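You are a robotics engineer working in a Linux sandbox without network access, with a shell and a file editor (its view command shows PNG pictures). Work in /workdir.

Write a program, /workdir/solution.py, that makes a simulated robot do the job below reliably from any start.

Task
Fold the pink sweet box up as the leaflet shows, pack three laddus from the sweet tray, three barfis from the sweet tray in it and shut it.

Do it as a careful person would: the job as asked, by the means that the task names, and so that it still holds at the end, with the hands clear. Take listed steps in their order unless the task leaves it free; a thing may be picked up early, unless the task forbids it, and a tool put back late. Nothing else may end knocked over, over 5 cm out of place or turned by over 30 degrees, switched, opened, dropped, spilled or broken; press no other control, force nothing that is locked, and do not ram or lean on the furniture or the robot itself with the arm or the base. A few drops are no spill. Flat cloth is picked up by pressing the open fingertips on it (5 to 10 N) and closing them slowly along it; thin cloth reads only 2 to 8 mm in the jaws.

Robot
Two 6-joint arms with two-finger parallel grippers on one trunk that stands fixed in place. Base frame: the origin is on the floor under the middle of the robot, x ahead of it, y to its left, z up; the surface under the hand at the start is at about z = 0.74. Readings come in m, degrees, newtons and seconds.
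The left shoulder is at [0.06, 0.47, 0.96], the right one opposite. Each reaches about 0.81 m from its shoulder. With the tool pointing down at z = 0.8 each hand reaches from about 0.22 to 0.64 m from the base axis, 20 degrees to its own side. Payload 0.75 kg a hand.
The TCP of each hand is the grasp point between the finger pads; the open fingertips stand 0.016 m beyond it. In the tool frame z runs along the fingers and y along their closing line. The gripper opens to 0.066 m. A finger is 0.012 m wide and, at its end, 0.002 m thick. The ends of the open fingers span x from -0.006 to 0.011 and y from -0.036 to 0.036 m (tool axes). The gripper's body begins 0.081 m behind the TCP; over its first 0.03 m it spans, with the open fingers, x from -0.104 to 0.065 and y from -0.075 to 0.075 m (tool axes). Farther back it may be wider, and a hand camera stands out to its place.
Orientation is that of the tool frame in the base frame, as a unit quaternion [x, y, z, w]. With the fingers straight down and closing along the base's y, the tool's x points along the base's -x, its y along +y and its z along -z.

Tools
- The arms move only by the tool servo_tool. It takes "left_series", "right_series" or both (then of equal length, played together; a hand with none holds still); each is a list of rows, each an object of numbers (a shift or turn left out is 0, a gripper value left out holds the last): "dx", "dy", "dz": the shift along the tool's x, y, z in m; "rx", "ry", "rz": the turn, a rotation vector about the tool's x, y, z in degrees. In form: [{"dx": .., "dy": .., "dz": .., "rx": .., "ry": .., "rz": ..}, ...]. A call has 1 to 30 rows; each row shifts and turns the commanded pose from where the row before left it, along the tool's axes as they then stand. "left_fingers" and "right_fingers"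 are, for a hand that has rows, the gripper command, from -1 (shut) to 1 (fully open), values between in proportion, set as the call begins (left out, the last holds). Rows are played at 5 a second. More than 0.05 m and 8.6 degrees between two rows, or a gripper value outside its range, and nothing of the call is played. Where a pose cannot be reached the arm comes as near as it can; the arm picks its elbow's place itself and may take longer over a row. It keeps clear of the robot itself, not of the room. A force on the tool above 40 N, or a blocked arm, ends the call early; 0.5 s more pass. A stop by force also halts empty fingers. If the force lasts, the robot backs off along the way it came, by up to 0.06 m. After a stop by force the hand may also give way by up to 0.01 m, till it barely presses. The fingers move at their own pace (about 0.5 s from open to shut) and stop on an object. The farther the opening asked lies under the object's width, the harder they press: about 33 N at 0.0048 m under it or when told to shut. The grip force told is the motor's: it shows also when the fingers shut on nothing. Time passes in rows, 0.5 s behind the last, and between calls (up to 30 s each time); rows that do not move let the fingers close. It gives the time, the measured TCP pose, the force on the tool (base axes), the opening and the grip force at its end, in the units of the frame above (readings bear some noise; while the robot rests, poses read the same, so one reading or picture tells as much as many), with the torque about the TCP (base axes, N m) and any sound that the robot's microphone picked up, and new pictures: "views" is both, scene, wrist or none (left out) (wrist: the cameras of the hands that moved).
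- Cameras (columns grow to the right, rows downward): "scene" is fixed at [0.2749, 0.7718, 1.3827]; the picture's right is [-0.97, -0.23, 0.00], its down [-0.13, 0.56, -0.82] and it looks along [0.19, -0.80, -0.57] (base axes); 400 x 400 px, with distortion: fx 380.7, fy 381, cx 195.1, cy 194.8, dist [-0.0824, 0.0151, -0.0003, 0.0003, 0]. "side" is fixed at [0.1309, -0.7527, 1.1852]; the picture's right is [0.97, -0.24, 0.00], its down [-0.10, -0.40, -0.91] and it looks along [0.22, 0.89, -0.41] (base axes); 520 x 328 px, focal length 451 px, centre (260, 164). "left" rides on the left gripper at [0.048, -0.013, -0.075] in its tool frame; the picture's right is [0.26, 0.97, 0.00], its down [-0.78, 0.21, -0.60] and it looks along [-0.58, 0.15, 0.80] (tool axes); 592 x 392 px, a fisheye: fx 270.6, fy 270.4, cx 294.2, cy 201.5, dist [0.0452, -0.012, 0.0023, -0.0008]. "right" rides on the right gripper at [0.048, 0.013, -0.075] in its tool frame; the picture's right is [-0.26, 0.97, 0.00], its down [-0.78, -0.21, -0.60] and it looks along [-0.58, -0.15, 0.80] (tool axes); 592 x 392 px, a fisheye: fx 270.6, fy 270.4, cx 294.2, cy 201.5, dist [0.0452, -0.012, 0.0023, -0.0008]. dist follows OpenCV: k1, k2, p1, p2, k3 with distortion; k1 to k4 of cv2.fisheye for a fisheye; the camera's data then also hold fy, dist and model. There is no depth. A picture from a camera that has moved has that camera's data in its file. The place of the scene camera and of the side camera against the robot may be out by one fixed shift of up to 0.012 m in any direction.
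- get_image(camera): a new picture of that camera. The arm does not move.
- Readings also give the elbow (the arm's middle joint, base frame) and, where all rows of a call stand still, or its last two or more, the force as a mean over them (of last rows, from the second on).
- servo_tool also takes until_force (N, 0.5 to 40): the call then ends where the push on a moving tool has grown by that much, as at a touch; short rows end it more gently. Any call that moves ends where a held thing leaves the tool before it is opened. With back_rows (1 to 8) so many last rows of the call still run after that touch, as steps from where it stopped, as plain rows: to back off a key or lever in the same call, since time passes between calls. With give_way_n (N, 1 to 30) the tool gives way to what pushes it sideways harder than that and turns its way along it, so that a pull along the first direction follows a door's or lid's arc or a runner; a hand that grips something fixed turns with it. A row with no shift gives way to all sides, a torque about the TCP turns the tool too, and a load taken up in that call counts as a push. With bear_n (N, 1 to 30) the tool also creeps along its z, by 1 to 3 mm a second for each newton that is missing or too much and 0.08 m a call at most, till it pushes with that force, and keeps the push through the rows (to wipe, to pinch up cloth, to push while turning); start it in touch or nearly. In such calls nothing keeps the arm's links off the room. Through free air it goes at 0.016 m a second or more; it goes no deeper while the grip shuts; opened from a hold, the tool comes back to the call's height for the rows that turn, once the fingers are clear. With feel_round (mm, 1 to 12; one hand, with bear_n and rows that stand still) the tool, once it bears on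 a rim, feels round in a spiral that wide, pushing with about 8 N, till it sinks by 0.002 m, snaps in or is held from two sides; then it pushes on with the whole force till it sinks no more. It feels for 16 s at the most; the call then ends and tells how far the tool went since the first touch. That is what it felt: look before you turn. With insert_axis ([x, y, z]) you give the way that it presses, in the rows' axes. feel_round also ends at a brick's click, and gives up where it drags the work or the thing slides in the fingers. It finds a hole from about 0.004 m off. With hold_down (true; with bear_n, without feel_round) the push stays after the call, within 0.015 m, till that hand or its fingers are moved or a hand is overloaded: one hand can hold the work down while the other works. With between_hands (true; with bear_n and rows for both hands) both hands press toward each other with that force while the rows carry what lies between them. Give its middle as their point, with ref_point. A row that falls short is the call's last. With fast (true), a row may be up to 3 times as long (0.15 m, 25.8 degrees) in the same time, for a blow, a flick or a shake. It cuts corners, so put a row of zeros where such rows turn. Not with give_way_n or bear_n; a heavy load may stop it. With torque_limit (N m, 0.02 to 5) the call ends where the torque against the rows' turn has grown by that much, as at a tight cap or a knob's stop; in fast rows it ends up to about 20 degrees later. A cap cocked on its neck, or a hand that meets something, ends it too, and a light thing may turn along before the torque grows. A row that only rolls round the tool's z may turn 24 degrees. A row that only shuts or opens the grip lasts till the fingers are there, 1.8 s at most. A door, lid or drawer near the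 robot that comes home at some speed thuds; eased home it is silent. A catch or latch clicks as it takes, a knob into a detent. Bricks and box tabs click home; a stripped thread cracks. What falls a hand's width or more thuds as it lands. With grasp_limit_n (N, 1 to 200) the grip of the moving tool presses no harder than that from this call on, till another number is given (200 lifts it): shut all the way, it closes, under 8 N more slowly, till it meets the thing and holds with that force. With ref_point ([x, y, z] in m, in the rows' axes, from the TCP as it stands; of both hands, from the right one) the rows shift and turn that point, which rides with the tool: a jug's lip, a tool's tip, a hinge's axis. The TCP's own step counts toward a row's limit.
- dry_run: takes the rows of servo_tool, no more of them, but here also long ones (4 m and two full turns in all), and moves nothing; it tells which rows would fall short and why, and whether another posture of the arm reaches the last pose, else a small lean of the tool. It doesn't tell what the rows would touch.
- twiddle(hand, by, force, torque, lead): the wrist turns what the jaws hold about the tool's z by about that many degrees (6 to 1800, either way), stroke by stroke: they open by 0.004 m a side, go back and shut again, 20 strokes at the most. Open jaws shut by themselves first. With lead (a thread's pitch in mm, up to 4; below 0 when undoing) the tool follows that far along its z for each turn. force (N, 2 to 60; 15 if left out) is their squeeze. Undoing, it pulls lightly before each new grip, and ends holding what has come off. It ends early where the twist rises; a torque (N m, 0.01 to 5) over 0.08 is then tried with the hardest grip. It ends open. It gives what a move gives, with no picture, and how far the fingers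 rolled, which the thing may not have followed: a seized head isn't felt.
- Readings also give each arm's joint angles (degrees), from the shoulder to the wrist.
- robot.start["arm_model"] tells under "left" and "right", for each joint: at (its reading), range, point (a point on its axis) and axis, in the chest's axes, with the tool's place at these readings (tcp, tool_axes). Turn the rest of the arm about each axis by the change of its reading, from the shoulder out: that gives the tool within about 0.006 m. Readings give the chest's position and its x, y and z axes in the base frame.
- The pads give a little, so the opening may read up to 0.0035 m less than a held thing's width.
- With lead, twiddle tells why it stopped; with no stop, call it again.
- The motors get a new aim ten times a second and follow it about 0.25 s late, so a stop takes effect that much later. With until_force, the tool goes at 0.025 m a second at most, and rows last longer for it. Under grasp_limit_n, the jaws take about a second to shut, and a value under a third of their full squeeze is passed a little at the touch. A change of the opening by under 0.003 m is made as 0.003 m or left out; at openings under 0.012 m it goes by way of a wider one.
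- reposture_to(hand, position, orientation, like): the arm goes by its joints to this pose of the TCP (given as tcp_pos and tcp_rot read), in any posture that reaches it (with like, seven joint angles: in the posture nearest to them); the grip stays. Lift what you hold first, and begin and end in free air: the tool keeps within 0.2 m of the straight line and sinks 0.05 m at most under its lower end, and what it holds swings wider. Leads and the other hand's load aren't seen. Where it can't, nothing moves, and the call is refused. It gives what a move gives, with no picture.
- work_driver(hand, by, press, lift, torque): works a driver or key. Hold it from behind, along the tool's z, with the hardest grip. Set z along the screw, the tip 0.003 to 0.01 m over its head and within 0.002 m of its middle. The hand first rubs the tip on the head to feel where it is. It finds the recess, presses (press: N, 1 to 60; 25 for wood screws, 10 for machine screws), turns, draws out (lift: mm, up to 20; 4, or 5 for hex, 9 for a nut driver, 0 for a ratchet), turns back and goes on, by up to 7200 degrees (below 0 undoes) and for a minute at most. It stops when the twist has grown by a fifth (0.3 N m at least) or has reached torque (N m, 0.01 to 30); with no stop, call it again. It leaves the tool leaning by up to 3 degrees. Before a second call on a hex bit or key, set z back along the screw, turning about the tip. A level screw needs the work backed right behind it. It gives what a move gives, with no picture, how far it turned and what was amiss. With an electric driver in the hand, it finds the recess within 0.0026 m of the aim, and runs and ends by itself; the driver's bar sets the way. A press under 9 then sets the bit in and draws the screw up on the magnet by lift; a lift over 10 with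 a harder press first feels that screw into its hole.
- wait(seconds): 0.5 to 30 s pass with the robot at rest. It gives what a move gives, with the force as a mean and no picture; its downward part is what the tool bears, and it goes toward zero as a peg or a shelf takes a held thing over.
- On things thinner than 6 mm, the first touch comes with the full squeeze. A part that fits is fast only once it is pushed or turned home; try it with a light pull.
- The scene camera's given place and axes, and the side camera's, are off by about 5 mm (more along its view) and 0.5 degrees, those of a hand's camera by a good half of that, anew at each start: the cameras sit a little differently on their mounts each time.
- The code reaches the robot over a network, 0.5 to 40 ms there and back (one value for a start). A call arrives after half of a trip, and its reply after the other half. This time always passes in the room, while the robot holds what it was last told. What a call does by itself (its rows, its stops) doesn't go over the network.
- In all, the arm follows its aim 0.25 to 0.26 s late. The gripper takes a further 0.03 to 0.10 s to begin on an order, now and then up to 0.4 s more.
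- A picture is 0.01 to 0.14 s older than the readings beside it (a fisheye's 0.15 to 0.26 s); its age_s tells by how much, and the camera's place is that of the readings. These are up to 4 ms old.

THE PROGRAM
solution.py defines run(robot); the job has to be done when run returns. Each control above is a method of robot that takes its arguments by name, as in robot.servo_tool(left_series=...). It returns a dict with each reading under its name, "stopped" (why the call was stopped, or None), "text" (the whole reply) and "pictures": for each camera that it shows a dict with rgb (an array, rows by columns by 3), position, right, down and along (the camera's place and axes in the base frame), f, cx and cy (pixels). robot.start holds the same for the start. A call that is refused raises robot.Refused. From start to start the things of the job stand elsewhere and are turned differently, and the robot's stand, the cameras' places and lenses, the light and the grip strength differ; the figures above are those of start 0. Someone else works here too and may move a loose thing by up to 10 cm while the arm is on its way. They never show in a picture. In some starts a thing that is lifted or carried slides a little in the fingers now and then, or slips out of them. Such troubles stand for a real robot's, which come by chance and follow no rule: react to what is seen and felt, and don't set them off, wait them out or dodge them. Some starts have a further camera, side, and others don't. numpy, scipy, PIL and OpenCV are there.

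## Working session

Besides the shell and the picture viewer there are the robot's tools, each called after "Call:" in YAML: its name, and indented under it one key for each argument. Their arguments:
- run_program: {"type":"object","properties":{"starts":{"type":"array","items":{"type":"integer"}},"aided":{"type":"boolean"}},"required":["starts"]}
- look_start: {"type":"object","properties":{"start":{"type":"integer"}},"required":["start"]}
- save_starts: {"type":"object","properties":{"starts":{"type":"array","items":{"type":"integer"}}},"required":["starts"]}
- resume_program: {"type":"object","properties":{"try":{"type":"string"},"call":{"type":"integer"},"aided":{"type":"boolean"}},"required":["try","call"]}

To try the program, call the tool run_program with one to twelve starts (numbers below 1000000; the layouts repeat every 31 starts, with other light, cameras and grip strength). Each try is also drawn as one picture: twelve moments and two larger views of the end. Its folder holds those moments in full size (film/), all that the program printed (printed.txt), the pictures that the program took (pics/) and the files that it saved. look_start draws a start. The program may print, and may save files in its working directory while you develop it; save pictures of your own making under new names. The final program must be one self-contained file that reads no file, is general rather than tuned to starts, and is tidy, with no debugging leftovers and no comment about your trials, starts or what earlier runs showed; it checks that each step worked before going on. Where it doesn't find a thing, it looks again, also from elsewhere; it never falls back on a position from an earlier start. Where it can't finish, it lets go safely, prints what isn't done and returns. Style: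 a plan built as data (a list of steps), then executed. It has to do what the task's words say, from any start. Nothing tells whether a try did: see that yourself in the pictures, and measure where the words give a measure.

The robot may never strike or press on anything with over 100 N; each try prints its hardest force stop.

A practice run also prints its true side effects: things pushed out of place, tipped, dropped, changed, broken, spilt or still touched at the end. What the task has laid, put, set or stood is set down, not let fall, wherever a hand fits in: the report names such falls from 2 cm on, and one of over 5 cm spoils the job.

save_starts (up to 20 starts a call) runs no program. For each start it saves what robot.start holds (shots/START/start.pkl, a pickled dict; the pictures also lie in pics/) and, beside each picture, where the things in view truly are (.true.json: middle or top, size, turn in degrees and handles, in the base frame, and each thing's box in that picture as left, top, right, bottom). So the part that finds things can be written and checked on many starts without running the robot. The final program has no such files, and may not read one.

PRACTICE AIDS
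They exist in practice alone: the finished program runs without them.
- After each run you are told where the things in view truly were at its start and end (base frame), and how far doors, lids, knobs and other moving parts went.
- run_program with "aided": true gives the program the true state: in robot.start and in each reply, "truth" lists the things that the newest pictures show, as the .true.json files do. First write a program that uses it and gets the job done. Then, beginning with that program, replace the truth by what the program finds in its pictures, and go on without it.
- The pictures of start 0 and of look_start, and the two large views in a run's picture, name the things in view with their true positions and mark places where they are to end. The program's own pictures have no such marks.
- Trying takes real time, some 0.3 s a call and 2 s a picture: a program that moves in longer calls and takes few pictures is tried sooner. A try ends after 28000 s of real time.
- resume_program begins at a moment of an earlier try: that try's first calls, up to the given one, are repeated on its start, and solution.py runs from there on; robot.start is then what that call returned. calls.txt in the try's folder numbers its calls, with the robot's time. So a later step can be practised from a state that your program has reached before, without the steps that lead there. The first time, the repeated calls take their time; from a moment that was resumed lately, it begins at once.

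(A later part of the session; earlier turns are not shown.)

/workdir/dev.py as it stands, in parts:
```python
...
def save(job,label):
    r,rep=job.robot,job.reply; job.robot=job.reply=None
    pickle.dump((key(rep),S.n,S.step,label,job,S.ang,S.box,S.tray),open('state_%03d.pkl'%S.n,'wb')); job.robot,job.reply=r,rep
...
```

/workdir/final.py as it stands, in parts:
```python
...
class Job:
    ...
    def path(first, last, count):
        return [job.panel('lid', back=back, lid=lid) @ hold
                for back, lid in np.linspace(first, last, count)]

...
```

View /workdir/runs/096_start106/film.png

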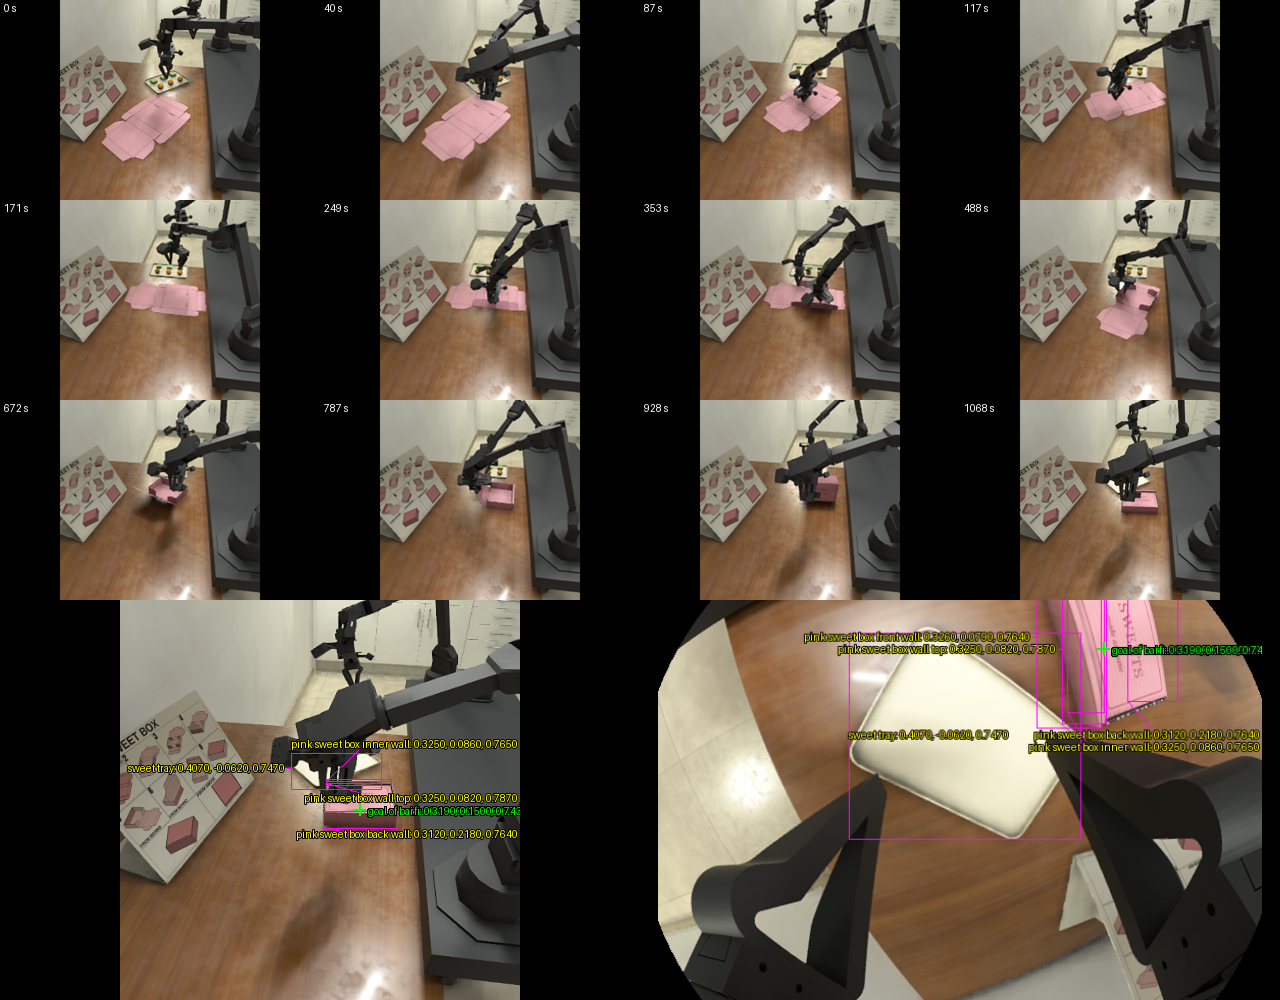

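```bash
cd /workdir; for s in 100 101 102 103 104 105 106 107 108 109 110 111; do echo "== $s"; cat runs/096_start$s/printed.txt | head -20; done; python3 -c "
from PIL import Image
for s in (100,106): print(Image.open(f'runs/096_start{s}/film.png').size, Image.open(f'runs/096_start106/film/11_1068s.png').size)
"
```

```text
== 100
The box is folded, packed and shut.
== 101
The box is folded, packed and shut.
== 102
The box is folded, packed and shut.
== 103
The box is folded, packed and shut.
== 104
The box is folded, packed and shut.
== 105
The box is folded, packed and shut.
== 106
The box is folded, packed and shut.
== 107
The box is folded, packed and shut.
== 108
The box is folded, packed and shut.
== 109
The box is folded, packed and shut.
== 110
The box is folded, packed and shut.
== 111
The box is folded, packed and shut.
(1280, 1000) (640, 400)
(1280, 1000) (640, 400)
```

```bash
cd /workdir; python3 - <<'E'
from PIL import Image, ImageDraw
import glob, os
tiles=[]
for s in range(100,112):
    f=sorted(glob.glob(f'runs/096_start{s}/film/*.png'))[-1]
    im=Image.open(f).convert('RGB')
    c=im.crop((120+110,110,120+330,270)).resize((440,320),Image.LANCZOS)
    ImageDraw.Draw(c).text((4,4),str(s),fill=(255,255,0))
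    tiles.append(c)
M=Image.new('RGB',(440*4,320*3))
for i,t in enumerate(tiles): M.paste(t,((i%4)*440,(i//4)*320))
M.save('/tmp/end_096.png')
for s in (106,108,111):
    p=sorted(glob.glob(f'runs/096_start{s}/pics/*.png'))
    print(s,len(p),[os.path.basename(x) for x in p[-14:]])
E
```

```text
106 162 ['460_left.png', '476_left.png', '476_right.png', '477_left.png', '477_right.png', '479_left.png', '479_right.png', '480_left.png', '480_right.png', '484_left.png', '484_right.png', '485_right.png', '492_left.png', '492_right.png']
108 152 ['437_left.png', '454_left.png', '454_right.png', '455_left.png', '455_right.png', '456_left.png', '456_right.png', '457_left.png', '457_right.png', '461_left.png', '461_right.png', '462_right.png', '469_left.png', '469_right.png']
111 153 ['439_left.png', '456_left.png', '456_right.png', '457_left.png', '457_right.png', '458_left.png', '458_right.png', '459_left.png', '459_right.png', '463_left.png', '463_right.png', '464_right.png', '471_left.png', '471_right.png']
```

View /tmp/end_096.png

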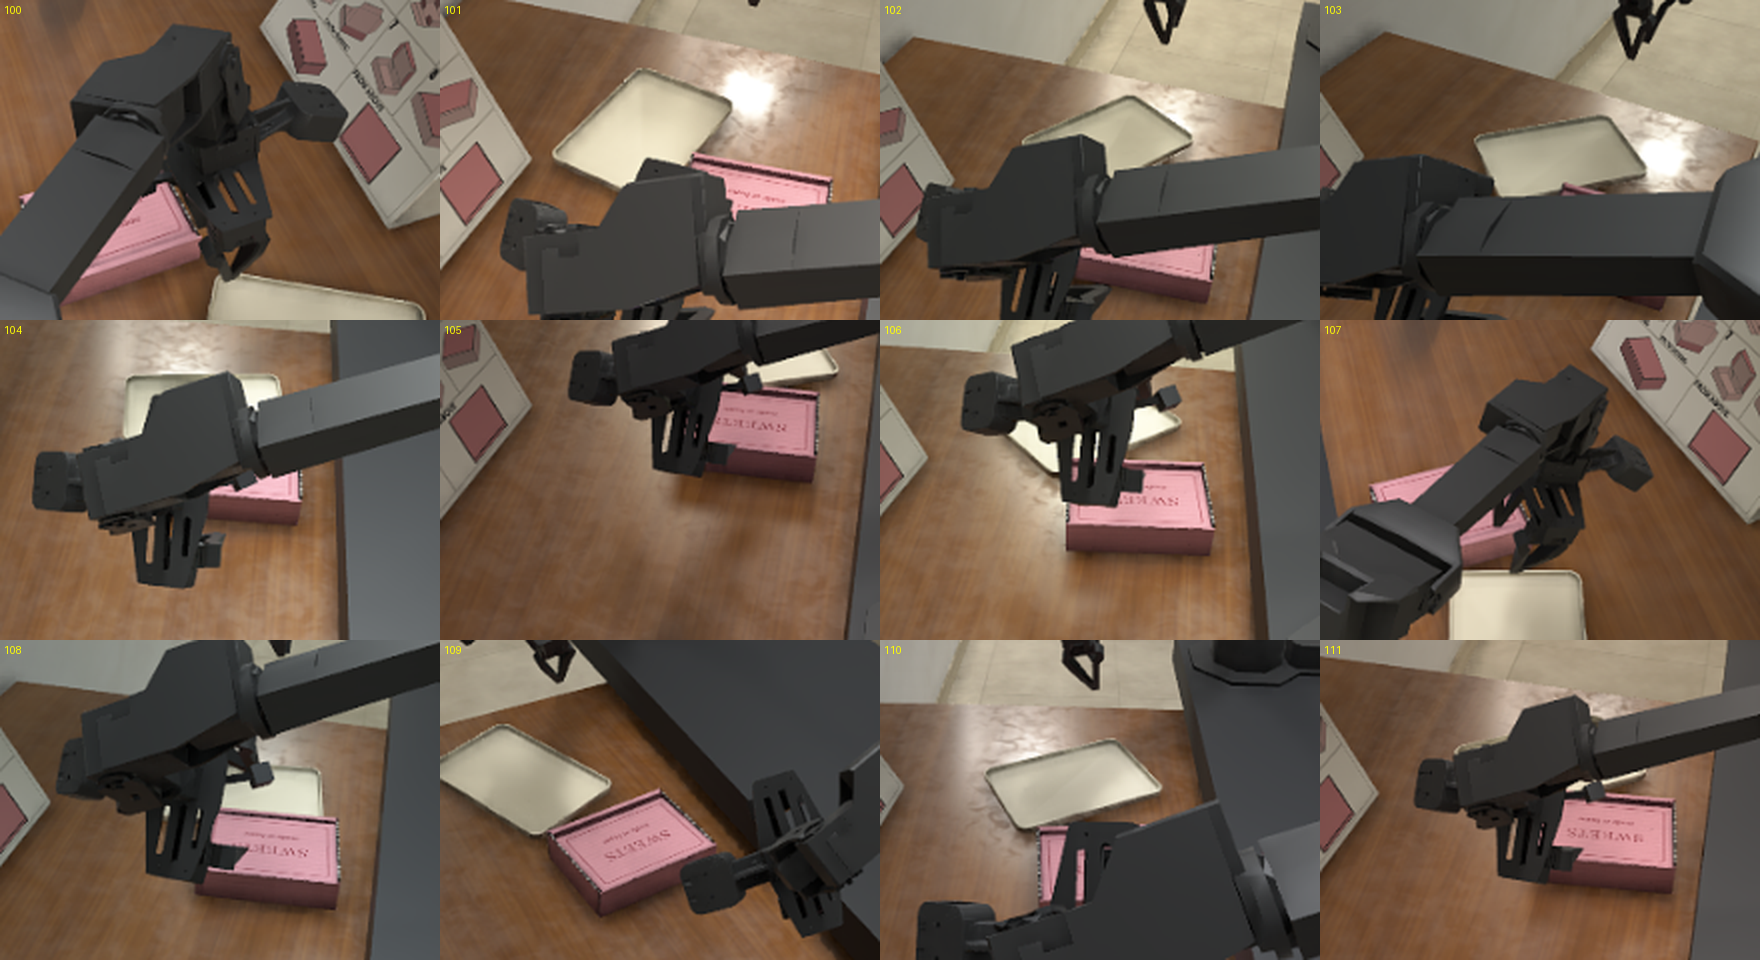

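```bash
cd /workdir; python3 - <<'E'
from PIL import Image, ImageDraw
import glob, os
tiles=[]
for s in range(100,112):
    f=sorted(glob.glob(f'runs/096_start{s}/pics/*_left.png'))[-1]
    im=Image.open(f).convert('RGB')
    c=im.crop((76,0,516,300))
    ImageDraw.Draw(c).text((4,4),f'{s} {os.path.basename(f)}',fill=(255,255,0))
    tiles.append(c)
M=Image.new('RGB',(440*4,300*3))
for i,t in enumerate(tiles): M.paste(t,((i%4)*440,(i//4)*300))
M.save('/tmp/end_096_left.png')
E
```

```text
(no output)
```

View /tmp/end_096_left.png

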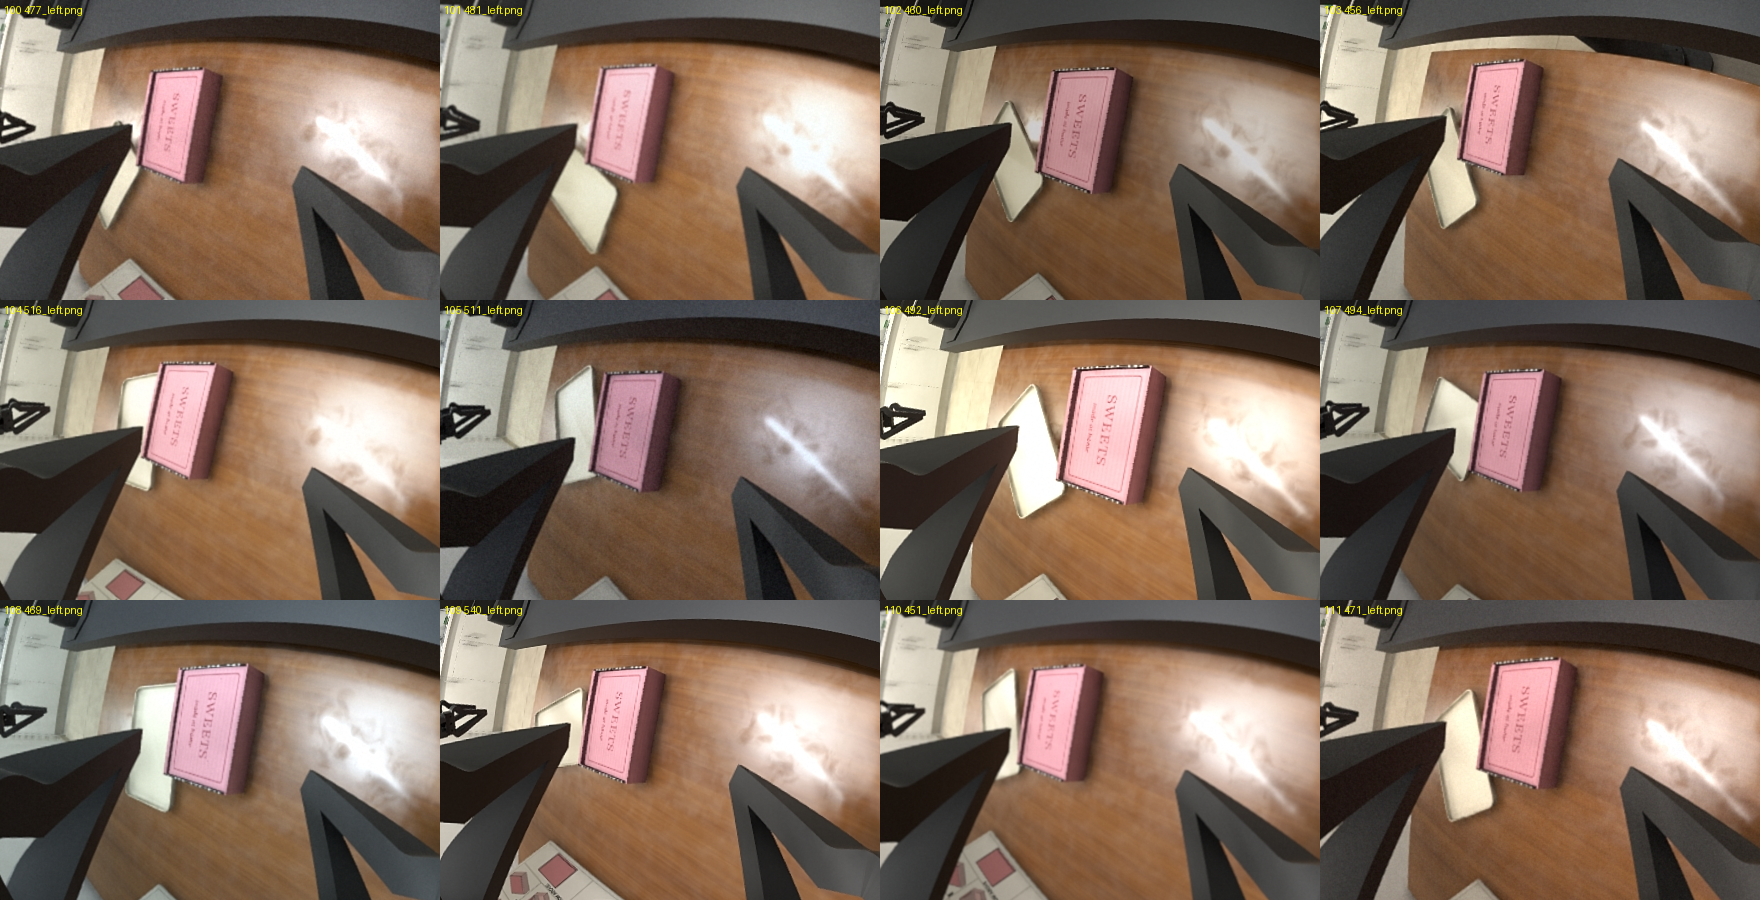

